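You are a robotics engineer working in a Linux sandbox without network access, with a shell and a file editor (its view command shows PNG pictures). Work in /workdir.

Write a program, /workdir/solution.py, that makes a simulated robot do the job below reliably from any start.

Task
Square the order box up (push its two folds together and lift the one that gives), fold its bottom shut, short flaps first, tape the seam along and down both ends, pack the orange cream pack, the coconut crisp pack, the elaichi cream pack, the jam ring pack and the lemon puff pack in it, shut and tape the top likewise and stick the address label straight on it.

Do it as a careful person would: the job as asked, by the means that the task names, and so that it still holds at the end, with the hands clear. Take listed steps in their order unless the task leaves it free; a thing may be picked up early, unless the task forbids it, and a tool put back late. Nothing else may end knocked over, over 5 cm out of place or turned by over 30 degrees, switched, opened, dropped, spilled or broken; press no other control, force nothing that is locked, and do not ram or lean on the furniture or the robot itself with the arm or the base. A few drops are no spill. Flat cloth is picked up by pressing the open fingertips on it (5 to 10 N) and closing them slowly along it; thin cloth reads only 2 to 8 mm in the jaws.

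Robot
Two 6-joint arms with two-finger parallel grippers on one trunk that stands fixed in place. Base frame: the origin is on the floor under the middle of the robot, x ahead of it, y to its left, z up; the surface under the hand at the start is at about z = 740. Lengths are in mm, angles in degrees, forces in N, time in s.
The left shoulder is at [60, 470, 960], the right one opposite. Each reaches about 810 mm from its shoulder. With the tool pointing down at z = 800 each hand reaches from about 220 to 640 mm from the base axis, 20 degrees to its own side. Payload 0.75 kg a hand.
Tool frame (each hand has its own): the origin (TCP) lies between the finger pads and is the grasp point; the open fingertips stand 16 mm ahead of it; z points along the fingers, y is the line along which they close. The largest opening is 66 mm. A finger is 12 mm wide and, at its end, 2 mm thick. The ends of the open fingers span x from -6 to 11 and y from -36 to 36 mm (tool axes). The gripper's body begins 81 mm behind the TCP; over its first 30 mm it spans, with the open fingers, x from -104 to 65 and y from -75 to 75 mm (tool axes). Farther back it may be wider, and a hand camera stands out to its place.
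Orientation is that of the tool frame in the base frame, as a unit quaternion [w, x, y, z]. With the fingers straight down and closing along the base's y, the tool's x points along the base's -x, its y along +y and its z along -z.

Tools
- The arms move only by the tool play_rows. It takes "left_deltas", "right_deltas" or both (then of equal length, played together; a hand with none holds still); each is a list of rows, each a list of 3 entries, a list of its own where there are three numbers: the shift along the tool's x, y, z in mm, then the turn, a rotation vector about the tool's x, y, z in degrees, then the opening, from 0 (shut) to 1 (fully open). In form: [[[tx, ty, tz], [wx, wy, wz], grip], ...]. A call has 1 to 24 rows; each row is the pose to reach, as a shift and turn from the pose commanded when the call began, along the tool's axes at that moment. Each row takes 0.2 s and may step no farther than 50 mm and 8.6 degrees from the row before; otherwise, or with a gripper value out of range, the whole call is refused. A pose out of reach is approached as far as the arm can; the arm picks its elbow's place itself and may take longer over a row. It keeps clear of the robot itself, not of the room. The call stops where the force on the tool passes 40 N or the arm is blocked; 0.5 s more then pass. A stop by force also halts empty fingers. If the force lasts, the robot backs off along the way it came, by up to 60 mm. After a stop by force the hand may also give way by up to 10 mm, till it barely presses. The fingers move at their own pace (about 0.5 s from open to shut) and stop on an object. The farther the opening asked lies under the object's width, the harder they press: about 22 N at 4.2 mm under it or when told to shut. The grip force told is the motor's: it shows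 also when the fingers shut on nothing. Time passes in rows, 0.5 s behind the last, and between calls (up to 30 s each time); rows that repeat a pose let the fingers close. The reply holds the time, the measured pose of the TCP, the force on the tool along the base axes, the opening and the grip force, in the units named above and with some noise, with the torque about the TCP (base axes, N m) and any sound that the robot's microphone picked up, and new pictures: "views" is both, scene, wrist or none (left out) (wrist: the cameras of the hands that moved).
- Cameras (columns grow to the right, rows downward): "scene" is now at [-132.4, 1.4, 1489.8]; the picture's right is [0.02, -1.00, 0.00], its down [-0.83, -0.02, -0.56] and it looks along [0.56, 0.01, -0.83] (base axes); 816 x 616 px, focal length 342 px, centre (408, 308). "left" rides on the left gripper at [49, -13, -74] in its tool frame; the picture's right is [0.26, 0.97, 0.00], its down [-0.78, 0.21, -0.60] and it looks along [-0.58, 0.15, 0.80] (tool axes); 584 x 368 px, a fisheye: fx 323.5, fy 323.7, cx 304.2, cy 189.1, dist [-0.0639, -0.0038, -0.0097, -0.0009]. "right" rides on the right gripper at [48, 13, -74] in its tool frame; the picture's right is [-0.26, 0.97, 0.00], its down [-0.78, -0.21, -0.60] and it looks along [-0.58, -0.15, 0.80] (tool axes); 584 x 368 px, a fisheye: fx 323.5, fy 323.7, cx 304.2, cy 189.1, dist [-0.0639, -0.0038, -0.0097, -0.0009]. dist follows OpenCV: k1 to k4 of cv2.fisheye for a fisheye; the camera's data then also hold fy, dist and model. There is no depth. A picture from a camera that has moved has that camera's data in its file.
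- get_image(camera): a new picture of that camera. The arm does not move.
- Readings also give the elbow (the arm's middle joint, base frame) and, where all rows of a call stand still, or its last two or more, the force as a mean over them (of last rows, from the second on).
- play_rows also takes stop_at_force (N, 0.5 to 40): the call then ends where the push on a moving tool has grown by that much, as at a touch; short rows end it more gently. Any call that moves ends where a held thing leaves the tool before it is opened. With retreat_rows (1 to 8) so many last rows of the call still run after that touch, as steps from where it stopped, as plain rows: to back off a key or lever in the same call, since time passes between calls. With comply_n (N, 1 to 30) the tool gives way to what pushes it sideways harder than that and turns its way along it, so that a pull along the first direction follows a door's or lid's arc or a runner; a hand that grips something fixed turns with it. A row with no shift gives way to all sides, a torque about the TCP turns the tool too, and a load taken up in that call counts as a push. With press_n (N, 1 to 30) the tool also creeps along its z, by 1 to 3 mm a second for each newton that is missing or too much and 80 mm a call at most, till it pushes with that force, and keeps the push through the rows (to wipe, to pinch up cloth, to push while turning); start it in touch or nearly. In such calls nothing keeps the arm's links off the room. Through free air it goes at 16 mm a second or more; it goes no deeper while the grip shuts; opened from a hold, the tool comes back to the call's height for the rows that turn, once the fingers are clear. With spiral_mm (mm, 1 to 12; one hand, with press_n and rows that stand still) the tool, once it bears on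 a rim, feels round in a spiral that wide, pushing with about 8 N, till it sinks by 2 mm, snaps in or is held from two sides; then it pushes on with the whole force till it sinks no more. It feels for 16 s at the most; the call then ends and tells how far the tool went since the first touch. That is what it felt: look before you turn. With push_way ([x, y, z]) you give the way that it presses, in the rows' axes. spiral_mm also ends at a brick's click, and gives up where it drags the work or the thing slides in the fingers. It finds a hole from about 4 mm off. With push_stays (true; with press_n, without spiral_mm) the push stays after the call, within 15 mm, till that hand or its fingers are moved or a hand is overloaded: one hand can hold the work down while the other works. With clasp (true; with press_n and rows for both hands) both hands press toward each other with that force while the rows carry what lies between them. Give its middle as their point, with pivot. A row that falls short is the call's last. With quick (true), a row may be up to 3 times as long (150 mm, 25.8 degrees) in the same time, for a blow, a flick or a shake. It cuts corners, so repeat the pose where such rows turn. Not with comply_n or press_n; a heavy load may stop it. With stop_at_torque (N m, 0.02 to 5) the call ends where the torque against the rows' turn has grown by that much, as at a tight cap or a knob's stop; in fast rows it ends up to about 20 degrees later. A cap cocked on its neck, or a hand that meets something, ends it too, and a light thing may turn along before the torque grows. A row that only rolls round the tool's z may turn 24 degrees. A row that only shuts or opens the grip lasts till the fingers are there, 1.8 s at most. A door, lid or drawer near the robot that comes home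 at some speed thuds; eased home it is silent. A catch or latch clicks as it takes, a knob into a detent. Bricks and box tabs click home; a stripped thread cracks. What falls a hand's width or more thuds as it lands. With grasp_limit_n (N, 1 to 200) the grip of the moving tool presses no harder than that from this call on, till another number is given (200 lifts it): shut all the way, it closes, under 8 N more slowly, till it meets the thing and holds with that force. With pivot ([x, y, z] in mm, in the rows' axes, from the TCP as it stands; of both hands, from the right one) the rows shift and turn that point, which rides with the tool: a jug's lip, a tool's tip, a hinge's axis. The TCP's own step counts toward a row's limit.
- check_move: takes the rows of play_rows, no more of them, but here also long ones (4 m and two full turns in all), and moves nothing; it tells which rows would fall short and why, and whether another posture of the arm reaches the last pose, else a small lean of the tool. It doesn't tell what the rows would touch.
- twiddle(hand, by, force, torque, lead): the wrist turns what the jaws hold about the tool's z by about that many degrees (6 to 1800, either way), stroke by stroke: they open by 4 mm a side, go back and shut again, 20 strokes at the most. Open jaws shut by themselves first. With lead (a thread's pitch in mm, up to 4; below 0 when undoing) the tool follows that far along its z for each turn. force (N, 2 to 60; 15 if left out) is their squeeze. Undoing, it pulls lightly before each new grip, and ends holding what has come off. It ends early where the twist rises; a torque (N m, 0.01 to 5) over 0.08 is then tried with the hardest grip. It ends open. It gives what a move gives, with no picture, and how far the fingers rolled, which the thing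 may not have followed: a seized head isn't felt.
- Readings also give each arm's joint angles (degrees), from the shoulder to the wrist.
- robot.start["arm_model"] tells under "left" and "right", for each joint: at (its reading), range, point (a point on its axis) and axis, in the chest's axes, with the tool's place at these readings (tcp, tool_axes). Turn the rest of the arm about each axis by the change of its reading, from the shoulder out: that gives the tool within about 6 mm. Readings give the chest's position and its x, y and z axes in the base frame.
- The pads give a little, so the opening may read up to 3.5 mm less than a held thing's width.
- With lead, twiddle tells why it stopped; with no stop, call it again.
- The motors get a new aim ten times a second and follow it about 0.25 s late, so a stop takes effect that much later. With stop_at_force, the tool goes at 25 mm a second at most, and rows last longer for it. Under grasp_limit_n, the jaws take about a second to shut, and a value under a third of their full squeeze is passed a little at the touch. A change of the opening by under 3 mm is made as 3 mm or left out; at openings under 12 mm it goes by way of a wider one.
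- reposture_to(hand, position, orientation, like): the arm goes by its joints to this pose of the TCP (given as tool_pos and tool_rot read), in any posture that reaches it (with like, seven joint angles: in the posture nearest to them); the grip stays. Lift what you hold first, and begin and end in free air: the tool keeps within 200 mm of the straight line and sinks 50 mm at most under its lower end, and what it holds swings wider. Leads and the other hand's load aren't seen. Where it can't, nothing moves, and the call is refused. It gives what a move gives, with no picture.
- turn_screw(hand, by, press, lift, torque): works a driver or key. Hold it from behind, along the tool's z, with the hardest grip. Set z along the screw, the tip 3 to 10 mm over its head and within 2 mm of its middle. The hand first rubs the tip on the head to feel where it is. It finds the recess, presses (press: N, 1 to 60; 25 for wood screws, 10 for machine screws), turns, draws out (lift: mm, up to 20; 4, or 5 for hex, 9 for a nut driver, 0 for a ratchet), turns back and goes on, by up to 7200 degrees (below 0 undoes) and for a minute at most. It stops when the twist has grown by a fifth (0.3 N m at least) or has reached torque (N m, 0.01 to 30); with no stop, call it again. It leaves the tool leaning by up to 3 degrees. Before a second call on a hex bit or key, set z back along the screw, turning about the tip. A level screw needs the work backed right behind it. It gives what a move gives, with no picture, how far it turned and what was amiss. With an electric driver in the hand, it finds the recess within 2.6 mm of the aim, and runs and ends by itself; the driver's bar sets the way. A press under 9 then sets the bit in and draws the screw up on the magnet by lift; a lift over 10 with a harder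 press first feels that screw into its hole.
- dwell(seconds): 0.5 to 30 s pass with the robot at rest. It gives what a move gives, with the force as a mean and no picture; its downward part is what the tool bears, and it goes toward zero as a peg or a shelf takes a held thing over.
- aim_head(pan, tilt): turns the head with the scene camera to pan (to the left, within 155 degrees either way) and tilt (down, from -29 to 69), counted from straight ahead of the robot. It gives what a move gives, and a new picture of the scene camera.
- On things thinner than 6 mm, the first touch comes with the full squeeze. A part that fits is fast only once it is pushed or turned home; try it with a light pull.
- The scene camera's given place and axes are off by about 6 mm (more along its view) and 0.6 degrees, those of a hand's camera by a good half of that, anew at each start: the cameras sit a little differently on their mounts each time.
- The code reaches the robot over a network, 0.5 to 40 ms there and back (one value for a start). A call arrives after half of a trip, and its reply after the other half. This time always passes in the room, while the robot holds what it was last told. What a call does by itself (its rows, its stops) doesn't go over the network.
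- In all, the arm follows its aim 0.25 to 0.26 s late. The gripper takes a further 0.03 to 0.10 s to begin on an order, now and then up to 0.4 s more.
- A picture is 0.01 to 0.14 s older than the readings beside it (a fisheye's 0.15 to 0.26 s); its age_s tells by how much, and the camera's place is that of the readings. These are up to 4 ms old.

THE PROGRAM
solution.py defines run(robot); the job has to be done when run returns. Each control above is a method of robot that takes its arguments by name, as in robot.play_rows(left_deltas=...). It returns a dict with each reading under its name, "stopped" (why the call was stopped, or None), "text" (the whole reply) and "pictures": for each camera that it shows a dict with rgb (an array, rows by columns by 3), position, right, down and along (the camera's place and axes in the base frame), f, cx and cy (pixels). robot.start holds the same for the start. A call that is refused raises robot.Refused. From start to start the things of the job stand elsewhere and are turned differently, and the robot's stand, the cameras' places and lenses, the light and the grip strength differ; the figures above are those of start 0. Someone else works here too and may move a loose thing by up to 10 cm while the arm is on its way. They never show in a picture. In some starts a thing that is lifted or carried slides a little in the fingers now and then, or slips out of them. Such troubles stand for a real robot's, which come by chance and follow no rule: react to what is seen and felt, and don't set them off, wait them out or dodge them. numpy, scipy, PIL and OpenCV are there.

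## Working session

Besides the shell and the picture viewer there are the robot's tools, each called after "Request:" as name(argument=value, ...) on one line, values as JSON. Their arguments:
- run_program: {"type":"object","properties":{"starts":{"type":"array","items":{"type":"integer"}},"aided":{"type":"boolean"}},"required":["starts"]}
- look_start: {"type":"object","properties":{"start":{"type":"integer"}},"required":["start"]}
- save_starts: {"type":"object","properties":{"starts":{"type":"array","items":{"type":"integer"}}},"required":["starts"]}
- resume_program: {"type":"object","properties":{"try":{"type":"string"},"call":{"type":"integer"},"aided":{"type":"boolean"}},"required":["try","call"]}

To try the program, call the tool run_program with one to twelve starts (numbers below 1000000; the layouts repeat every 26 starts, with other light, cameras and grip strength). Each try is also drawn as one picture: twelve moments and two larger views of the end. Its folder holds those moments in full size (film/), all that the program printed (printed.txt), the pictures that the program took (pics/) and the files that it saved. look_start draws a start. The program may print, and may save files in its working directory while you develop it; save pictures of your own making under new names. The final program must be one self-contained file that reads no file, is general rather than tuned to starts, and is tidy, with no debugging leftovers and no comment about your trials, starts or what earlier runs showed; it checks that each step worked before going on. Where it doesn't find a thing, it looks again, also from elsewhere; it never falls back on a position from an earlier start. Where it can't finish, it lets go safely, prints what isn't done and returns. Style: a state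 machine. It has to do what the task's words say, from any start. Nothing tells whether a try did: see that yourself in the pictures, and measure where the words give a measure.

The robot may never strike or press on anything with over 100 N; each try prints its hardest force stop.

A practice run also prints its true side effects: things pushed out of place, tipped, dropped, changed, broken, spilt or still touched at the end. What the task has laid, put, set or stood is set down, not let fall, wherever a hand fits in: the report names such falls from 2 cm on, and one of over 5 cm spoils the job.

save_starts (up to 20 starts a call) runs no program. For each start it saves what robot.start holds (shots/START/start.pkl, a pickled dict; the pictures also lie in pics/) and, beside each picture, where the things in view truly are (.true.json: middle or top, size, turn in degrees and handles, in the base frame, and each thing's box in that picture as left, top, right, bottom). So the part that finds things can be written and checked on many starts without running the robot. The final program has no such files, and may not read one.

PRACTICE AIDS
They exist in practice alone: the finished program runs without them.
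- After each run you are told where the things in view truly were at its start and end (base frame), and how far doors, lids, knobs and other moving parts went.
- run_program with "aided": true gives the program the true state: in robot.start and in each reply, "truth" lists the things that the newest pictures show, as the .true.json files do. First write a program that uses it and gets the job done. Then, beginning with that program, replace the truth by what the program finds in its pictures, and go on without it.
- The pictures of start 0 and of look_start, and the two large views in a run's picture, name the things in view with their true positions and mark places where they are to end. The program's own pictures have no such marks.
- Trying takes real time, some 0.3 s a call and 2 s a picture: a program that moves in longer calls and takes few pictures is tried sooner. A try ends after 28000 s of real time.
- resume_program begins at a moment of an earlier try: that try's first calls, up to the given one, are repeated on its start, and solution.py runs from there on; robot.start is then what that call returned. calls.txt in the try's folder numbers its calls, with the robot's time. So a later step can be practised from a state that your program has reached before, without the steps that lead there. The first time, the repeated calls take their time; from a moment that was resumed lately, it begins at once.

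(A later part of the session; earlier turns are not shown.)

```bash
cd /workdir && cat steps.py && cat tap.py
```

```text
from tap import *
O=np.zeros(3)
def both(b,*W,**k): return b.move({b.left:[w[0] for w in W],b.right:[w[1] for w in W]},**k)
def keys(K,n=6):
    for k0,k1 in zip(K,K[1:]): yield k1,np.linspace(k0,k1,n)[1:]
def site(b):
    p,B,_=true_box(b); l=unit(B[:,0]*vec(1,1,0)); l=l if l@vec(-1,1,0)>0 else -l
    return p,l,np.cross(Z,l)
def blocks(b,top=1030,gun=True):
    T=b.robot.truth; p,l,w=site(b); B=b.blocks; B.update(box=Block((p[0],p[1],(740+top)/2),(268,188,top-740),np.column_stack([l,w,Z])),leaflet=Block((800,150,860),(180,480,240)))
    for n,size in(('order tray',(335,170,100)),('address label',(118,160,10)),('red tape gun',(310,125,60))):
        t=T.get(n)
        if t and (gun or 'gun' not in n): B[n]=Block(t.get('centre') or t['middle'],size,turn(Z*t['yaw']))
def reach(b,arm,route): travel(b,arm,posture_for(arm,route)); say(arm.name,I(arm.q))
def lean(way,a): return -Z*cosd(a)-unit(way)*sind(a)
def yaw_by_flaps(b,c1,psi1):
    c,l,_=site(b); psi=heading(l)
    def at(c,psi,up,g):
        l=turn(Z*psi)[:,0]; return [(c+s*l*132+Z*(122+up),frame(-Z,l),g,O) for s in(1,-1)]
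    blocks(b)
    for i,a in enumerate(b.arms): reach(b,a,[w[i] for w in(at(c,psi,50,.6),at(c,psi,0,0),at(c1,psi1,0,0))])
    both(b,at(c,psi,50,.6),wait=2); both(b,at(c,psi,0,.6),step=15); both(b,at(c,psi,0,0),wait=4); show(b,'pinch',*b.arms)
    both(b,at(c,psi,12,0),*[at(c+(c1-c)*k,psi+(psi1-psi)*k,12,0) for k in np.linspace(0,1,8)[1:]],step=15,spin=4); show(b,'turned',*b.arms)
    both(b,at(c1,psi1,0,0),step=6); both(b,at(c1,psi1,0,.6),wait=3); show(b,'down')
def short_flaps(b,deep=142):
    p,l,w=site(b)
    def flap(a,t,out=0,r=55,f=0):
        res=[]
        for s,arm in zip((1,-1),b.arms):
            n=s*l*cosd(a)+Z*sind(a); T=frame(lean(s*l,t+(15*(a<60) if s>0 else 0)) if s>0 else lean(-l*min(1,a/90+.3)+w*max(0,1-a/90),t+10*max(0,1-a/90)),w*s); arm.contact=vec(8 if a<80 else 2,0,17)
            res.append((p+s*l*130+Z*49+r*(Z*cosd(a)-s*l*sind(a))+n*(4+out)-T@arm.contact,T,.5,-n*f))
        return res
    K=[(0,15,15,66,0),(0,15,0,66,0),(45,15,0,62,4),(90,15,0,58,5),(115,15,0,58,5),(deep,15,0,58,5)]
    blocks(b)
    for i,a in enumerate(b.arms): reach(b,a,[flap(*k)[i] for k in [(0,15,25,90)]+K])
    for k,ks in keys([(0,15,25,90,0)]+K): both(b,*[flap(*k) for k in ks],step=10); show(b,k,*b.arms)
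    b.call('dwell',seconds=20); show(b,'held')
    both(b,flap(115,15,0,58,2),flap(90,15),flap(70,15),flap(45,15,0,80),step=15); 
    both(b,flap(15,20,0,115)); show(b,'free')
def long_flaps(b):
    p,l,w=site(b); L,R=b.arms
    def flap(a,out=0,f=0,gap=12,roll=0):
        res=[]
        for s,arm in((-1,L),(1,R)):
            n=s*w*cosd(a)+Z*sind(a)
            if s<0: T=turn(l*roll)@turn(Z*-25)@frame(lean(l,35-a/4.5),w); arm.contact=vec(8-12*np.clip(a/60,0,1),-22,17)
            else: T=frame(lean(w-l*.6,45),l); arm.contact=min((vec(-4,0,17),vec(8,0,17)),key=lambda c:n@T@c)
            res.append((p+l*(45-s*gap)+s*w*90+Z*53+69*(Z*cosd(a)-s*w*sind(a))+n*(4+out)-T@arm.contact,T,.66 if s<0 else 0,-n*f))
        return res
    K=[(0,0,0,12,0),(20,0,5,12,5),(45,0,6,20,20),(70,0,6,28,20),(85,0,7,30,12),(90,0,7,30,0)]
    blocks(b)
    for i,a in enumerate(b.arms): t=flap(0,17)[i]; reach(b,a,[(t[0]+Z*40,t[1]),t]+[flap(*k)[i] for k in K])
    both(b,[(*a.goal,t[2]) for a,t in zip(b.arms,flap(0))],wait=2); both(b,flap(0,17))
    for k,ks in keys(K):
        st=both(b,*[flap(*k) for k in ks],step=10); show(b,k,*b.arms)
        if st: return
    b.look(); b.call('dwell',seconds=10); show(b,'held')
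    q,T=L.goal; L.contact=TIP*Z; b.go(L,(q,T,None,-Z*15)); show(b,'press',L)
    q,T=R.goal; b.go(R,(q,T,None,O),(q+Z*30-l*10+w*10,T),(q+Z*70-l*40+w*40,T)); show(b,'alone',L)
    blocks(b,945); travel(b,R,REST['right']); b.look(); show(b,'end',L)

def guard(f):
    def run(robot):
        try: f(robot)
        except Exception as e:
            if robot.__class__.__name__=='Fake': raise
            import traceback; say('FAILED',repr(e),[t.lineno for t in traceback.extract_tb(e.__traceback__)])
    return run
def gun_in_hand(b,keep=True):
    g=b.robot.now.get('red tape gun'); R=b.right
    if not g: say('   gun not seen'); return
    p,T=R.pose; c=T.T@(np.array(g['centre'])-p); d=T.T@(np.array(g['centre'])-g['handles'][0])
    a=np.degrees(np.arctan2(d[2],-d[0])); u=vec(-cosd(a),0,sind(a)); G=np.column_stack([u,Y,np.cross(u,Y)])
    say('   gun pivot %.1f twist %.1f'%(a,(d[1]-17.3)/1.63),'centre',I(G.T@c))
    if keep:
        R.gun=G; R.contact=c+G@vec(141.5,-50.5,0); R.load=(4.5,c+G@vec(25,0,0))
        R.carried=c+np.vstack([lattice((-153,-100,-40),(-30,-5),(-20,20)),lattice((-20,34,90),(-48,8,62),(-29,29)),lattice((125,153),(-62,-22),(-29,29))])@G.T
def gun_pose(b,p,d,a,f=O):
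    u=-Z*cosd(a)-d*sind(a); v=-d*cosd(a)+Z*sind(a); T=np.column_stack([u,v,np.cross(u,v)])@b.right.gun.T
    return p-T@b.right.contact,T,0,f
def take_gun(b,g):
    R=b.right; u,v,w=turn(Z*g['yaw']).T
    p=np.array(g['centre'])-u*55.3-v*17.3-Z*10; T=frame(-Z*cosd(30)+u*sind(30),v); R.contact=TIP*Z; b.gun_home=(p,T)
    b.go(R,(*R.goal,.7)); reach(b,R,[(p+Z*80,T),(p,T)]); b.go(R,(p,T),step=15); b.go(R,(p,T,0),wait=4); b.blocks.pop('red tape gun',0)
    R.load=(4.5,T.T@u*80); b.go(R,(p+Z*40,T),step=8); b.look(R); show(b,'lifted',R)
    u=vec(-cosd(30),0,sind(30)); R.gun=np.column_stack([u,Y,np.cross(u,Y)]); R.contact=R.gun@vec(197,-33,10); gun_in_hand(b)
def roller(b):
    g=b.robot.now.get('red tape gun')
    if not g: return 'gun?'
    p,l,w=site(b); c=np.array(g['centre']); d=unit(c-g['handles'][0]); n=unit(np.cross(d,-l)); m=np.cross(n,d)
    u=d*cosd(10.5)-m*sind(10.5); v=np.cross(n,u); r=c+141.5*u-50.5*v-p-Z*57
    R=b.right; q,T=R.pose; k=q+T@R.contact-p-Z*57
    return f'roller{I([r@l,r@w,r[2]])} a{np.degrees(np.arctan2(-u@l,-u[2])):.0f} kin{I([k@l,k@w,k[2]])} push{I([R.felt@l,R.felt@w,R.felt[2]])} F{I([R.force@l,R.force@w,R.force[2]])} o{R.opening:.0f} {extra(b.robot.reply)}'
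def put_gun(b):
    R=b.right; p,T=b.gun_home; T=T@turn(Y*-3)
    reach(b,R,[(p+Z*150,T),(p,T)]); b.go(R,(p+Z*20,T),step=15); b.go(R,(p+Z*2,T),step=5); R.load=(0,O); R.carried=np.zeros((0,3)); R.contact=TIP*Z
    b.go(R,(p,T,.7),wait=3); b.go(R,(p+Z*90,T)); b.blocks['red tape gun']=Block(p+Z*10+unit(T[:,2]*vec(1,1,0))*55,(310,125,60),turn(Z*heading(T[:,2])))
def peek(b,arm,target,way,dist=200):
    opts=[]
    for up in(Z,-Z,X,-X,Y,-Y):
        if abs(up@unit(way))>.9: continue
        opts+=[q for q in postures(arm.shoulder,*lookpose(arm,target,way,dist,up)) if joint_room(q)>6 and clearance(b,arm,q)>25]
    if not opts: say('no view'); return
    travel(b,arm,min(opts,key=lambda q:np.abs(q-arm.q).sum())); return b.look(arm)
def place_point(arm,q,point):
    q=q.copy()
    for _ in range(12):
        p,T=chain(arm.shoulder,q)[:2]; at=p+T@arm.contact
        q[:3]+=np.linalg.solve(jacobian(arm.shoulder,q,at)[:3,:3],point-at)
    return q
def flip(b,arm,q1,n=5):
    q0=arm.goal_q; P=[(lambda p,T:p+T@arm.contact)(*chain(arm.shoulder,q)[:2]) for q in(q0,q1)]
    for k in np.linspace(0,1,n+1)[1:]:
        q=place_point(arm,q0+(q1-q0)*k,P[0]+(P[1]-P[0])*k); b.swing(arm,q); say(b.robot.n,I(q),I(arm.q),roller(b)); gun_in_hand(b,False)
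def flip(b,arm,q1,n=5):
    q0=arm.goal_q; P=[(lambda p,T:p+T@arm.contact)(*chain(arm.shoulder,q)[:2]) for q in(q0,q1)]
    for k in np.linspace(0,1,n+1)[1:]: b.swing(arm,place_point(arm,q0+(q1-q0)*k,P[0]+(P[1]-P[0])*k))
def tape(b,a0=-15,a1=70):
    L,R=b.arms; p,l,w=site(b); top=p+Z*57
    def at(e,z,a=0,fe=0,fz=0): return gun_pose(b,top+l*e+Z*z,l,a,l*fe-Z*fz)
    def go(*K):
        for k in K: st=b.go(R,at(*k),step=8,wait=1); say(b.robot.n,k,roller(b).split('F(')[0],b.robot.reply.get('heard',''),st or '')
    K=[(-170,-50,a0),(-146,-50,a0,3),(-124,-50,a0,8),(-124,-25,a0,8),(-124,6,a0,8),(-150,6,a0),(-150,34,-10),(-111,34,-10),(-111,14,-10),(-111,14,-10,0,7),(-80,12,-10,0,7),(-45,12,-10,0,7),(-45,12,-10),(-45,36,-10)]
    route=[at(*k) for k in K]; q=[q for q in postures(R.shoulder,*route[0][:2])][0]; travel(b,R,q); go(*K[:8]); b.look(R); go(*K[8:]); b.look()
    q,T=L.goal; b.go(L,(q,T,None,O),(q+Z*20,T),step=10); T=frame(lean(l*.5-w,18),l+w*.5); q=top-w*80+l*40-T@vec(-4,0,17); L.contact=vec(-4,0,17)
    b.go(L,(q+Z*25,T,.1)); b.go(L,(q,T),(q,T,None,-Z*18),step=10); show(b,'hold',L)
    flip(b,R,postures(R.shoulder,*at(-45,40,24)[:2])[1])
    go((-50,12,24),(-50,12,24,0,7),(30,12,26,0,7),(90,12,38,0,7),(124,12,48,0,7),(128,16,52),(165,16,62),(160,-8,a1),(146,-8,a1,-6),(146,-55,a1,-6),(144,-55,45,-5),(144,-55,30,-5),(138,-55,30,-7),(138,-65,22,-7),(175,-60,30),(220,-50,45),(240,0,45),(200,50,45))
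    q,T=L.goal; b.go(L,(q,T,None,O),(q+Z*30,T),step=10)
def put_gun(b):
    R=b.right; p,T=b.gun_home; T=T@turn(Y*-3)
    q=max(postures(R.shoulder,p+Z*20,T),key=joint_room); hi=R.solve(p+Z*130,T,q); say(I(q),I(hi))
    travel(b,R,hi); flip(b,R,q,3); b.go(R,(p+Z*2,T),step=5); R.load=(0,O); R.carried=np.zeros((0,3)); R.contact=TIP*Z
    b.go(R,(p,T,.7),wait=3); flip(b,R,R.solve(p+Z*90,T),3); b.blocks['red tape gun']=Block(p+Z*10+unit(T[:,2]*vec(1,1,0))*55,(310,125,60),turn(Z*heading(T[:,2])))

def yaw_by_walls(b,c1,psi1,z=27,off=55,f=4):
    c,l,_=site(b); psi=heading(l); sg=np.sign(psi1-psi)
    def at(c,psi,out,f=0,up=0):
        l,w,_=turn(Z*psi).T; res=[]
        for s,a in zip((1,-1),b.arms):
            T=frame(lean(s*l,24),-w*s); a.contact=vec(-4,0,17); res.append((c+s*l*(134+out)+s*w*sg*off+Z*(z+up)-T@a.contact,T,.8,-s*l*f))
        return res
    W=[at(c+(c1-c)*k,psi+(psi1-psi)*k,0,f) for k in np.linspace(0,1,10)]
    for i,a in enumerate(b.arms): reach(b,a,[w[i] for w in [at(c,psi,20,0,60),at(c,psi,15)]+W])
    both(b,at(c,psi,15)); both(b,*W[:5],step=12,spin=3); show(b,'half',*b.arms); both(b,*W[5:],step=12,spin=3); show(b,'turned',*b.arms)
    both(b,at(c1,psi1,0),at(c1,psi1,15),at(c1,psi1,20,0,70)); b.look(); show(b,'free')
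def turn_over(b,c1,way=1,f=10):
    c,l,w=site(b); p0=c-Z*14
    def at(x,y,z,a,t,f,out=0):
        res=[]; up=turn(l*a*way)@Z; t0=t if a<90 else -t
        for s,arm in zip((1,-1),b.arms):
            T=frame(-s*l*cosd(t0)-up*sind(t0),np.cross(-s*l,up)); arm.contact=vec(2-6*np.clip(t0/10,-1,1),0,17)
            res.append((vec(x,y,z)+s*l*(133+out)-T@arm.contact,T,1 if s<0 else 0,-s*l*f))
        return res
    m=(p0+c1)[:2]/2
    K=[(*p0,0,15,f),(*p0[:2],925,0,5,f),(*m,930,45,0,f),(*m,930,90,0,f),(*m,930,135,0,f),(*c1[:2],915,180,0,f),(*c1[:2],850,180,10,f),(*c1[:2],809,180,12,f)]
    first=[(w[0]+Z*60,w[1]) for w in at(*p0,0,15,0,30)]
    for i,a in enumerate(b.arms): reach(b,a,[first[i]]+[at(*k)[i] for _,ks in keys(K) for k in ks])
    both(b,at(*p0,0,15,0,30),wait=2); both(b,at(*p0,0,15,0,3),at(*K[0]),step=10,wait=2); show(b,'clasp',*b.arms)
    for k,ks in keys(K,8): both(b,*[at(*k) for k in ks],step=15); show(b,I(k[2:5]),*b.arms)
    k=K[-1][:5]; both(b,at(*k,0),at(*k,0,25),step=10); show(b,'down'); both(b,[(w[0]+Z*100,w[1]) for w in at(*k,0,40)]); b.look(); show(b,'end')
_site=site
def site(b):
    T=b.robot.now
    if 'inside' in T and 'order box' in T and sum('wall' in n or 'flap' in n for n in T)<3:
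        t=T['order box']; l=turn(Z*t['yaw'])[:,0]; l=l if l@vec(-1,1,0)>0 else -l; w=np.cross(Z,l); c=np.array(t['centre'],float); i=np.array(T['inside'].get('top') or T['inside']['centre'])
        return c+w*92*np.sign((i-c)@w),l,w
    return _site(b)

def short_pose(b,p,l,w):
    def flap(a,out=0,r=55,f=0,t=15):
        res=[]
        for s,arm in zip((1,-1),b.arms):
            n=s*l*cosd(a)+Z*sind(a); T=frame(lean(s*l,t+15*np.clip(1-a/60,0,1)),w*s); arm.contact=vec(8 if a<80 else 2,0,17)
            res.append((p+s*l*130+Z*49+r*(Z*cosd(a)-s*l*sind(a))+n*(4+out)-T@arm.contact,T,.5,-n*f))
        return res
    return flap
"""development tap around the robot: log, pictures, truth, snapshots"""
import os,sys,pickle,builtins,time
os.environ.setdefault('OMP_NUM_THREADS','1')
from lib import *
np.set_printoptions(precision=1,suppress=True,linewidth=220)
_out=[None]
def say(*a):
    builtins.print(*a,file=_out[0] or sys.stdout,flush=True)
class Tap:
    def __init__(s,robot,n=0):
        _out[0]=open('out.txt','w'); s.robot=robot; s.Refused=robot.Refused; s.start=robot.start; s.n=n; s.truth={}; s.now={}; s.log=open('log.pkl','wb'); s.take('start',{},robot.start)
    def take(s,name,k,r):
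        if r.get('truth'): s.now={t['name'].replace('order box ',''):t for t in r['truth']}; s.truth.update(s.now)
        for c,d in (r.get('pictures') or {}).items():
            os.makedirs('p',exist_ok=True); cv2.imwrite(f'p/{s.n:03d}_{c}.png',d['rgb'][...,::-1])
        s.reply=r
        rr={a:b for a,b in r.items() if a not in('pictures','text')}; rr['pictures']={c:{a:b for a,b in d.items() if a!='rgb'} for c,d in (r.get('pictures') or {}).items()}
        pickle.dump(dict(n=s.n,name=name,k=k,r=rr),s.log); s.log.flush()
    def __getattr__(s,name):
        def f(**k):
            try: r=getattr(s.robot,name)(**k)
            except s.Refused as e: say('REFUSED',name,e); raise
            s.n+=1; s.take(name,k,r); return r
        return f
def readlog(run):
    f=open(f'/workdir/runs/{run}/log.pkl','rb'); L=[]
    while True:
        try: L.append(pickle.load(f))
        except EOFError: return L
SHOWQ=[False]
def I(v): return '('+' '.join(str(int(round(x))) for x in v)+')'
def armstr(a):
    p,R=a.pose; return f'{a.name[0].upper()}{I(p)} lag{I(a.lag)} push{I(a.felt)} F{I(a.force)} o{a.opening:.0f}'+(f' q{I(a.q)}' if SHOWQ[0] else '')
def extra(r):
    return {k:v for k,v in r.items() if k not in('text','pictures','truth','time','stopped','taken','arm_model') and not k.startswith(('left_','right_','chest','head')) and 'joints allow' not in k and 'stops so' not in k} or ''
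VERB=[True]
def auto(body):
    t=body.robot; body.robot=None; os.makedirs('snap',exist_ok=True); f=f'snap/{t.n}.pkl'; pickle.dump(body,open(f,'wb')); body.robot=t
def _wrap():
    play,swing,look=Body._play,Body.swing,Body.look
    def _play(s,plans,options):
        st=play(s,plans,options)
        if VERB[0] or st: say(s.robot.n,' | '.join(armstr(a) for a in plans),(st or '')[:90],extra(s.robot.reply))
        auto(s); return st
    def _swing(s,arm,q):
        try: swing(s,arm,q); auto(s)
        finally:
            if VERB[0]: say(s.robot.n,'swing',armstr(arm),(s.robot.reply['stopped'] or '')[:90],extra(s.robot.reply))
    def _look(s,arm=None):
        v=look(s,arm); v.n=s.robot.n; d={k:x for k,x in v.__dict__.items() if k not in('rgb','arm')}; d['name']=arm.name if arm else 'scene'; d['truth']=s.robot.now
        pickle.dump(d,open(f'p/{v.n:03d}_{d["name"]}.pkl','wb'))
        if VERB[0]: say(v.n,'look',d['name'])
        auto(s); return v
    Body._play,Body.swing,Body.look=_play,_swing,_look
_wrap()
def loadview(f):
    f=f[:-4] if f[-4]=='.' else f
    v=View.__new__(View); v.__dict__.update(pickle.load(open(f+'.pkl','rb'))); v.rgb=cv2.imread(f+'.png')[...,::-1].copy(); v.arm=None; return v
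def snap(obj,body,tag=''):
    """save state at the current call number"""
    t=body.robot; body.robot=None; os.makedirs('snap',exist_ok=True); pickle.dump(obj,open(f'snap/{t.n}.pkl','wb')); body.robot=t; say('--- SNAP',t.n,tag)
def restore(robot,run,n):
    obj=pickle.load(open(f'/workdir/runs/{run}/snap/{n}.pkl','rb')); body=obj if isinstance(obj,Body) else obj.body; body.robot=Tap(robot,n)
    for a in body.arms:
        a.__dict__.setdefault('push',np.zeros(3)); a.__dict__.setdefault('underside',Z); a.__dict__.setdefault('contact',TIP*Z); a.__dict__.setdefault('carried',np.zeros((0,3)))
    body.__dict__.setdefault('blocks',{})
    if robot.__class__.__name__=='Fake': robot.arms={a.name:a for a in body.arms}
    return obj
def angles(b):
    T=b.robot.now
    say('   ANG',' '.join(f"{''.join(w[0] for w in n.split())}={t['now']:.3g}" for n,t in sorted(T.items()) if 'now' in t),'| box',*[T.get('order box',{}).get(k) for k in('centre','yaw','tilt')])
def tell(b,*names):
    for n,t in b.robot.now.items():
        if any(k in n for k in names): say('   T',n,{k:v for k,v in t.items() if k not in('name','box','moves','shut_open')})
def save(f,im): cv2.imwrite(f,np.ascontiguousarray(im[...,::-1]))
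def tip(p,R,g=None,f=None): return (p-TIP*R[:,2],R,g,f)
def lookpose(arm,target,direction,dist,up=Z):
    s=-arm.side; cam=vec(48.5,13*s,-74); al=unit([-0.58,-0.15*s,0.8]); dn=unit([-0.78,-0.21*s,-0.6])
    R=frame(direction,up)@frame(al,dn).T
    return np.array(target)-unit(direction)*dist-R@cam,R
def best(arm,p,R):
    qs=[q for q in postures(arm.shoulder,p,R) if joint_room(q)>4]
    if not qs: raise Trouble(f'no posture {p}')
    return max(qs,key=lambda q:q[4])
def ortho(v,o,ex,ey,xr,yr,s=2.0,grid=20):
    xs=np.arange(xr[0],xr[1],1/s); ys=np.arange(yr[0],yr[1],1/s)
    u=v.pixel(o+xs[None,:,None]*ex+ys[:,None,None]*ey).astype(np.float32); im=cv2.remap(v.rgb,u[...,0],u[...,1],cv2.INTER_CUBIC)
    if grid:
        gx=range(int(np.ceil(xr[0]/grid))*grid,int(xr[1]),grid); gy=range(int(np.ceil(yr[0]/grid))*grid,int(yr[1]),grid)
        for x in gx:
            for y in gy: cv2.circle(im,(int((x-xr[0])*s),int((y-yr[0])*s)),1,(0,255,255),-1)
            if x%(2*grid)==0: cv2.putText(im,str(x),(int((x-xr[0])*s)-8,10),0,0.35,(0,255,255),1)
        for y in gy:
            if y%(2*grid)==0: cv2.putText(im,str(y),(0,int((y-yr[0])*s)+4),0,0.35,(0,255,255),1)
    return im
def true_box(b,T=None):
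    """centre and axes (length, width, height) of the squared box from the truth"""
    T=T or b.robot.now; P=[];Q=[]
    S={'front':vec(0,-1,0),'back':vec(0,1,0),'left':vec(1,0,0),'right':vec(-1,0,0)}
    for n,t in T.items():
        w=n.split(); c=t.get('centre') or t.get('middle')
        if n=='order box': w=['front','wall']
        if w[0] not in S or c is None: continue
        s=S[w[0]]; long=s[1]!=0; p=s*(92 if long else 132)
        if w[-1]=='flap':
            a=t['now']; u=Z*(1 if w[1]=='top' else -1); p=s*(90 if long else 130)+u*(53 if long else 49)+46*(u*cosd(a)-s*sind(a))+2*(s*cosd(a)+u*sind(a))
        P.append(p); Q.append(c)
    P=np.array(P); Q=np.array(Q,float); u,_,vt=np.linalg.svd((Q-Q.mean(0)).T@(P-P.mean(0))); R=u@np.diag([1,1,np.linalg.det(u@vt)])@vt
    p=Q.mean(0)-R@P.mean(0); return p,R,np.abs(P@R.T+p-Q).max()
def boxstr(b):
    T=b.robot.now
    try: p,R,e=true_box(b); s=f'box{I(p)} l{heading(R[:,0]):.0f}/{np.degrees(np.arcsin(R[2,0])):.0f} w/{np.degrees(np.arcsin(R[2,1])):.0f} h/{np.degrees(np.arcsin(R[2,2])):.0f} e{e:.0f}'
    except Exception as x: s='box?'
    return s+' '+' '.join(f"{''.join(w[0] for w in n.split())}={t['now']:.0f}" for n,t in sorted(T.items()) if 'now' in t and (abs(t['now'])>1.5) and n!='back wall')
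def show(b,t='',*arms): say(b.robot.n,t,*[armstr(a) for a in arms],boxstr(b))
```

```bash
cd /workdir && cat src/a_geom.py src/b_arms.py
```

```text
import cv2
import numpy as np
from scipy.optimize import least_squares
from scipy.spatial.distance import cdist
from scipy.spatial.transform import Rotation

X, Y, Z = np.eye(3)
TABLE = 740.0


class Trouble(Exception):
    """A step did not give the result that it should have."""


# ---------------------------------------------------------------- geometry

def vec(*values):
    return np.array(values, float)


def unit(v):
    return np.asarray(v, float) / np.linalg.norm(v)


def sind(a):
    return np.sin(np.radians(a))


def cosd(a):
    return np.cos(np.radians(a))


def wrap(a, period=360.0):
    return (a + period / 2) % period - period / 2


def heading(v):
    return np.degrees(np.arctan2(v[1], v[0]))


def turn(v):
    """Rotation matrix of a rotation vector in degrees."""
    return cv2.Rodrigues(np.radians(np.asarray(v, float)))[0]


def turn_of(R):
    return np.degrees(Rotation.from_matrix(R).as_rotvec())


def frame(z, y):
    """Tool axes from the way the fingers point and the line they close along."""
    z = unit(z)
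    y = unit(y - z * (y @ z))
    return np.column_stack([np.cross(y, z), y, z])


def from_quat(q):
    return Rotation.from_quat([q[1], q[2], q[3], q[0]]).as_matrix()


def to_quat(R):
    x, y, z, w = Rotation.from_matrix(R).as_quat().tolist()
    return [w, x, y, z]


# -------------------------------------------------------------- kinematics
# Joints: waist, shoulder, elbow, forearm roll, wrist pitch, wrist roll.

UPPER_ARM, FOREARM, HAND, ELBOW_CRANK = 305.9, 300.0, 200.0, 11.25
JOINT_LOW = vec(-175, -104, 2, -175, -105, -175)
JOINT_HIGH = vec(175, 70, 178, 175, 126, 175)


def chain(shoulder, q):
    """Tool position and axes, and a point and the axis of each joint."""
    waist = turn(Z * q[0])
    elbow = shoulder + waist @ vec(sind(q[1] + ELBOW_CRANK), 0, cosd(q[1] + ELBOW_CRANK)) * UPPER_ARM
    fore = waist @ turn(Y * (q[1] + q[2] - 90))
    wrist = elbow + FOREARM * fore[:, 0]
    rolled = fore @ turn(X * q[3])
    hand = rolled @ turn(Y * q[4]) @ turn(X * q[5])
    R = np.column_stack([-hand[:, 2], hand[:, 1], hand[:, 0]])
    points = np.array([shoulder, shoulder, elbow, wrist, wrist, wrist])
    axes = np.array([Z, waist[:, 1], waist[:, 1], fore[:, 0], rolled[:, 1], hand[:, 0]])
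    return wrist + HAND * R[:, 2], R, points, axes


def jacobian(shoulder, q, at):
    """Shift of a point (mm) and turn (degrees) for a degree of each joint."""
    _, _, points, axes = chain(shoulder, q)
    return np.vstack([np.radians(np.cross(axes, at - points)).T, axes.T])


def postures(shoulder, p, R):
    """Both wrist postures that give a tool pose; none if it is out of reach."""
    w = p - HAND * R[:, 2] - shoulder
    d = np.linalg.norm(w)
    if not 60 < d < UPPER_ARM + FOREARM - 0.5:
        return []
    lift = np.degrees(np.arccos((UPPER_ARM ** 2 + d * d - FOREARM ** 2) / (2 * UPPER_ARM * d)))
    bend = np.degrees(np.arccos((d * d - UPPER_ARM ** 2 - FOREARM ** 2) / (2 * UPPER_ARM * FOREARM)))
    arm = [heading(w), np.degrees(np.arctan2(np.hypot(w[0], w[1]), w[2])) - lift - ELBOW_CRANK, bend + ELBOW_CRANK]
    fore = turn(Z * arm[0]) @ turn(Y * (arm[1] + arm[2] - 90))
    M = fore.T @ np.column_stack([R[:, 2], R[:, 1], -R[:, 0]])
    a, b, c = np.degrees([np.arctan2(M[1, 0], -M[2, 0]), np.arccos(np.clip(M[0, 0], -1, 1)),
                          np.arctan2(M[0, 1], M[0, 2])])
    return [vec(*arm, a, b, c), vec(*arm, wrap(a + 180), -b, wrap(c + 180))]


def joint_room(q):
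    """Degrees left to the nearest joint limit."""
    return min((q - JOINT_LOW).min(), (JOINT_HIGH - q).min())


# ----------------------------------------------------------------- cameras

class View:
    """A picture with the pose and the lens of the camera that took it."""

    def __init__(self, picture):
        self.rgb = picture['rgb']
        self.p = np.array(picture['position'], float)
        u, _, vt = np.linalg.svd(np.column_stack([picture['right'], picture['down'], picture['along']]))
        self.R = u @ vt
        self.focal = vec(picture['f'], picture.get('fy', picture['f']))
        self.centre = vec(picture['cx'], picture['cy'])
        self.dist = picture.get('dist')

    def _stretch(self, angle):
        a2, k = angle * angle, self.dist
        return 1 + a2 * (k[0] + a2 * (k[1] + a2 * (k[2] + a2 * k[3])))

    def pixel(self, points):
        q = (np.asarray(points, float) - self.p) @ self.R
        if self.dist is None:
            return q[..., :2] / np.maximum(q[..., 2:], 1.0) * self.focal + self.centre
        r = np.hypot(q[..., 0], q[..., 1]) + 1e-9
        angle = np.arctan2(r, q[..., 2])
        scale = angle * self._stretch(np.minimum(angle, 1.15)) / r
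        return q[..., :2] * scale[..., None] * self.focal + self.centre

    def ray(self, pixels):
        m = (np.asarray(pixels, float) - self.centre) / self.focal
        if self.dist is None:
            q = np.concatenate([m, np.ones_like(m[..., :1])], -1)
        else:
            r = np.linalg.norm(m, axis=-1, keepdims=True) + 1e-9
            angle = r
            for _ in range(10):
                angle = r / self._stretch(np.minimum(angle, 1.15))
            q = np.concatenate([m / r * np.sin(angle), np.cos(angle)], -1)
        q = q @ self.R.T
        return q / np.linalg.norm(q, axis=-1, keepdims=True)

    def on_level(self, pixels, z):
        d = self.ray(pixels)
        return self.p + d * (z - self.p[2]) / d[..., 2:]


# -------------------------------------------------------------------- arms

TIP = 16.0                                              # fingertips ahead of the TCP
SAG = vec(0, 0.15, -0.10, 0, 0, 0)                      # motors rest this far off their aim ...
SAG_PER_NM = vec(0, 0.145, 0.155, 0.45, 0.30, 0.5)      # ... and this much more under load
GIVE_PER_NM = vec(0.8, 0.21, 0.25, 0.9, 0.45, 4.5)       # what they give to a push on the tool
DRAG = vec(0.08, 0.20, 0.14, 0.17, 0.25, 0.30)          # friction makes them trail by this ...
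DRAG_PER_NM = vec(0, 0.085, 0.105, 0.40, 0.05, 0.3)     # ... and by this much more under load


class Arm:
    """One arm. Poses are true ones: joint offsets, sag and friction are allowed for here."""

    def __init__(self, name, reading):
        self.name = name
        self.side = 1 if name == 'left' else -1
        self.signs = vec(-1, 1, 1, -1, 1, -1) if name == 'left' else np.ones(6)
        self.shoulder = np.array(reading['chest position']) + reading['arm_model'][name]['point'][1]
        self.offset = np.zeros(6)
        self.mount = (np.zeros(3), np.eye(3))
        self.way = np.zeros(6)
        self.load = (0.0, np.zeros(3))
        self.push = np.zeros(3)
        self.contact = TIP * Z
        self.carried = np.zeros((0, 3))
        self.underside = Z
        self.read(reading)
        self.grip = min(1.0, self.opening / 66)
        self.aim = (self.read_p, self.read_R)
        self.goal_q = self.q

    def read(self, reading):
        self.motors = np.array(reading[self.name + '_joint angles'])[[0, 1, 3, 4, 5, 6]] * self.signs
        self.read_p = np.array(reading[self.name + '_tool_pos'])
        self.read_R = from_quat(reading[self.name + '_tool_rot'])
        self.force = np.array(reading[self.name + '_wrist_force'])
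        self.opening = reading[self.name + '_opening']

    @property
    def q(self):
        return self.motors + self.offset

    @property
    def pose(self):
        """Where the tool is."""
        p, R = chain(self.shoulder, self.q)[:2]
        p0, R0 = chain(self.shoulder, self.motors)[:2]
        return self.read_p + p - p0, R @ R0.T @ self.read_R

    @property
    def goal(self):
        """Where the tool was last sent."""
        return chain(self.shoulder, self.goal_q)[:2]

    @property
    def lag(self):
        """How far the tool is held off its goal."""
        return self.pose[0] - self.goal[0]

    def solve(self, p, R, near=None):
        """The joint angles for a pose that lie nearest to the given ones."""
        near = self.goal_q if near is None else near
        found = postures(self.shoulder, p, R)
        if not found:
            raise Trouble(f'the {self.name} arm cannot reach {np.round(p)}')
        return min(found, key=lambda q: np.abs(q - near).sum())

    def torque(self, q):
        """What the weight of the arm and its load puts on each joint (N m)."""
        p, R, points, axes = chain(self.shoulder, q)
        shoulder, elbow, wrist = points[1:4]
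        weights = [((shoulder + elbow) / 2, 7.8, 2), (elbow + 0.35 * (wrist - elbow), 3.1, 3),
                   (elbow + 0.8 * (wrist - elbow), 3.9, 4), (wrist + 40 * R[:, 2], 1.2, 5),
                   (wrist + 100 * R[:, 2] - 10 * R[:, 0], 6.4, 6), (p + R @ self.load[1], self.load[0], 6)]
        torque = np.zeros(6)
        for at, newtons, joints in weights:
            torque[:joints] += newtons / 1000 * (np.cross(at - points, -Z) * axes).sum(1)[:joints]
        return torque

    def give(self, q):
        """How the joints yield (degrees) to a newton along each axis at the point of contact."""
        p, R, points, axes = chain(self.shoulder, q)
        return GIVE_PER_NM[:, None] * np.cross(axes, p + R @ self.contact - points) / 1000

    @property
    def felt(self):
        """The force with which the tool pushes, from how far the joints are held off their aim."""
        give, off = self.give(self.q), self.q - self.goal_q
        trust = 1 / vec(0.1, 0.2, 0.2, 0.3, 0.25, 0.5)
        return self.push - np.linalg.lstsq(give * trust[:, None], off * trust, rcond=None)[0]

    def command(self, q, way, push):
        """The pose to command so that the joints, moving this way, rest at q and push with this force."""
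        torque = self.torque(q)
        lead = (DRAG + DRAG_PER_NM * np.abs(torque)) * way - SAG - SAG_PER_NM * torque + self.give(q) @ push
        return chain(self.shoulder, q - self.offset + lead)[:2]

    def plan(self, path):
        """Rows (joints, way, commanded pose, grip, push) along a path of (position, axes, grip, push)."""
        q, way, rows = self.goal_q, self.way, []
        for p, R, grip, push in path:
            new = self.solve(p, R, q)
            if joint_room(new - self.offset) < 1 or np.abs(new - q).max() > 22:
                raise Trouble(f'the {self.name} arm has no posture for {np.round(p)}')
            q, way = new, np.clip(way + (new - q) / 0.15, -1, 1)
            rows.append((q, way, self.command(q, way, push), grip, push))
        return rows


class Body:
    """The robot: both arms and the cameras."""

    def __init__(self, robot):
        self.robot = robot
        self.left, self.right = self.arms = Arm('left', robot.start), Arm('right', robot.start)
        self.head_shift, self.head_turn = np.zeros(3), np.eye(3)
        self.blocks = {}

    def call(self, name, **arguments):
        try:
            reply = getattr(self.robot, name)(**arguments)
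        except self.robot.Refused as refusal:
            raise Trouble(f'{name} was refused: {refusal}') from None
        if 'left_tool_pos' in reply:
            for arm in self.arms:
                arm.read(reply)
        return reply

    def look(self, arm=None):
        """A picture from an arm's camera or, with none, from the head's."""
        name = arm.name if arm else 'scene'
        self.call('dwell', seconds=0.5)
        view = View(self.call('get_image', camera=name)['pictures'][name])
        view.arm = arm
        if arm is None:
            view.p, view.R = view.p + self.head_shift, self.head_turn @ view.R
        else:
            p, view.tool = arm.pose
            to_true = view.tool @ arm.read_R.T
            view.p = p + to_true @ (view.p - arm.read_p) + view.tool @ arm.mount[0]
            view.R = view.tool @ arm.mount[1] @ arm.read_R.T @ view.R
            view.q = arm.q
        return view

    def swing(self, arm, q):
        """Takes an arm through free air to these joint angles."""
        way = np.clip(arm.way + (q - arm.q) / 0.15, -1, 1)
        p, R = arm.command(q, way, np.zeros(3))
        like = np.insert((q - arm.offset) * arm.signs, 2, 0.0)
        reply = self.call('reposture_to', hand=arm.name, position=p.tolist(), orientation=to_quat(R),
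                          like=like.tolist())
        arm.goal_q, arm.way, arm.aim, arm.push = q, way, (p, R), np.zeros(3)
        if reply['stopped']:
            arm.goal_q, arm.aim = arm.q, (arm.read_p, arm.read_R)
            raise Trouble(f'the {arm.name} arm was stopped on its way')

    def move(self, routes, step=30.0, spin=6.0, wait=0, **options):
        """Moves arms in step along their lists of (position, axes, grip, push); None keeps a value.

        Returns why the move was stopped, or None."""
        paths = {arm: [(*arm.goal, arm.grip, arm.push)] for arm in routes}
        for i in range(max(map(len, routes.values()))):
            legs, count = {}, 1
            for arm, route in routes.items():
                old = paths[arm][-1]
                new = tuple(route[min(i, len(route) - 1)]) + (None,) * 3
                p, R, grip, push = (was if now is None else now for was, now in zip(old, new))
                shift, twist, more = p - old[0], turn_of(old[1].T @ R), push - old[3]
                legs[arm] = (old, shift, twist, grip, more)
                count = max(count, np.linalg.norm(shift) / step + np.linalg.norm(more) / 3,
                            np.linalg.norm(twist) / spin + np.linalg.norm(more) / 10)
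            count = int(np.ceil(count - 1e-6))
            for arm, (old, shift, twist, grip, more) in legs.items():
                paths[arm] += [(old[0] + shift * k / count, old[1] @ turn(twist * k / count), grip,
                                old[3] + more * k / count) for k in range(1, count + 1)]
        plans = {arm: arm.plan(path[1:] + path[-1:] * wait) for arm, path in paths.items()}
        for first in range(0, len(next(iter(plans.values()))), 24):
            stopped = self._play({arm: rows[first:first + 24] for arm, rows in plans.items()}, options)
            if stopped:
                return stopped
        return None

    def _play(self, plans, options):
        deltas = {arm.name + '_deltas': [[(arm.aim[1].T @ (p - arm.aim[0])).tolist(),
                                          turn_of(arm.aim[1].T @ R).tolist(), float(grip)]
                                         for _, _, (p, R), grip, _ in rows] for arm, rows in plans.items()}
        reply = self.call('play_rows', **deltas, **options)
        stopped = reply['stopped']
        for arm, rows in plans.items():
            if stopped:
                _, arm.way, _, arm.grip, _ = min(rows, key=lambda row: np.abs(row[0] - arm.q).sum())
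                arm.goal_q, arm.aim, arm.push = arm.q, (arm.read_p, arm.read_R), np.zeros(3)
            else:
                arm.goal_q, arm.way, arm.aim, arm.grip, arm.push = rows[-1]
        for arm in plans:
            if any(key.startswith(arm.name + ' hand out of reach') for key in reply):
                arm.goal_q, arm.aim = arm.q, arm.command(arm.q, arm.way, arm.push)
                raise Trouble(f'the {arm.name} arm fell short of its path')
        return stopped

    def go(self, arm, *route, **options):
        return self.move({arm: route}, **options)
```

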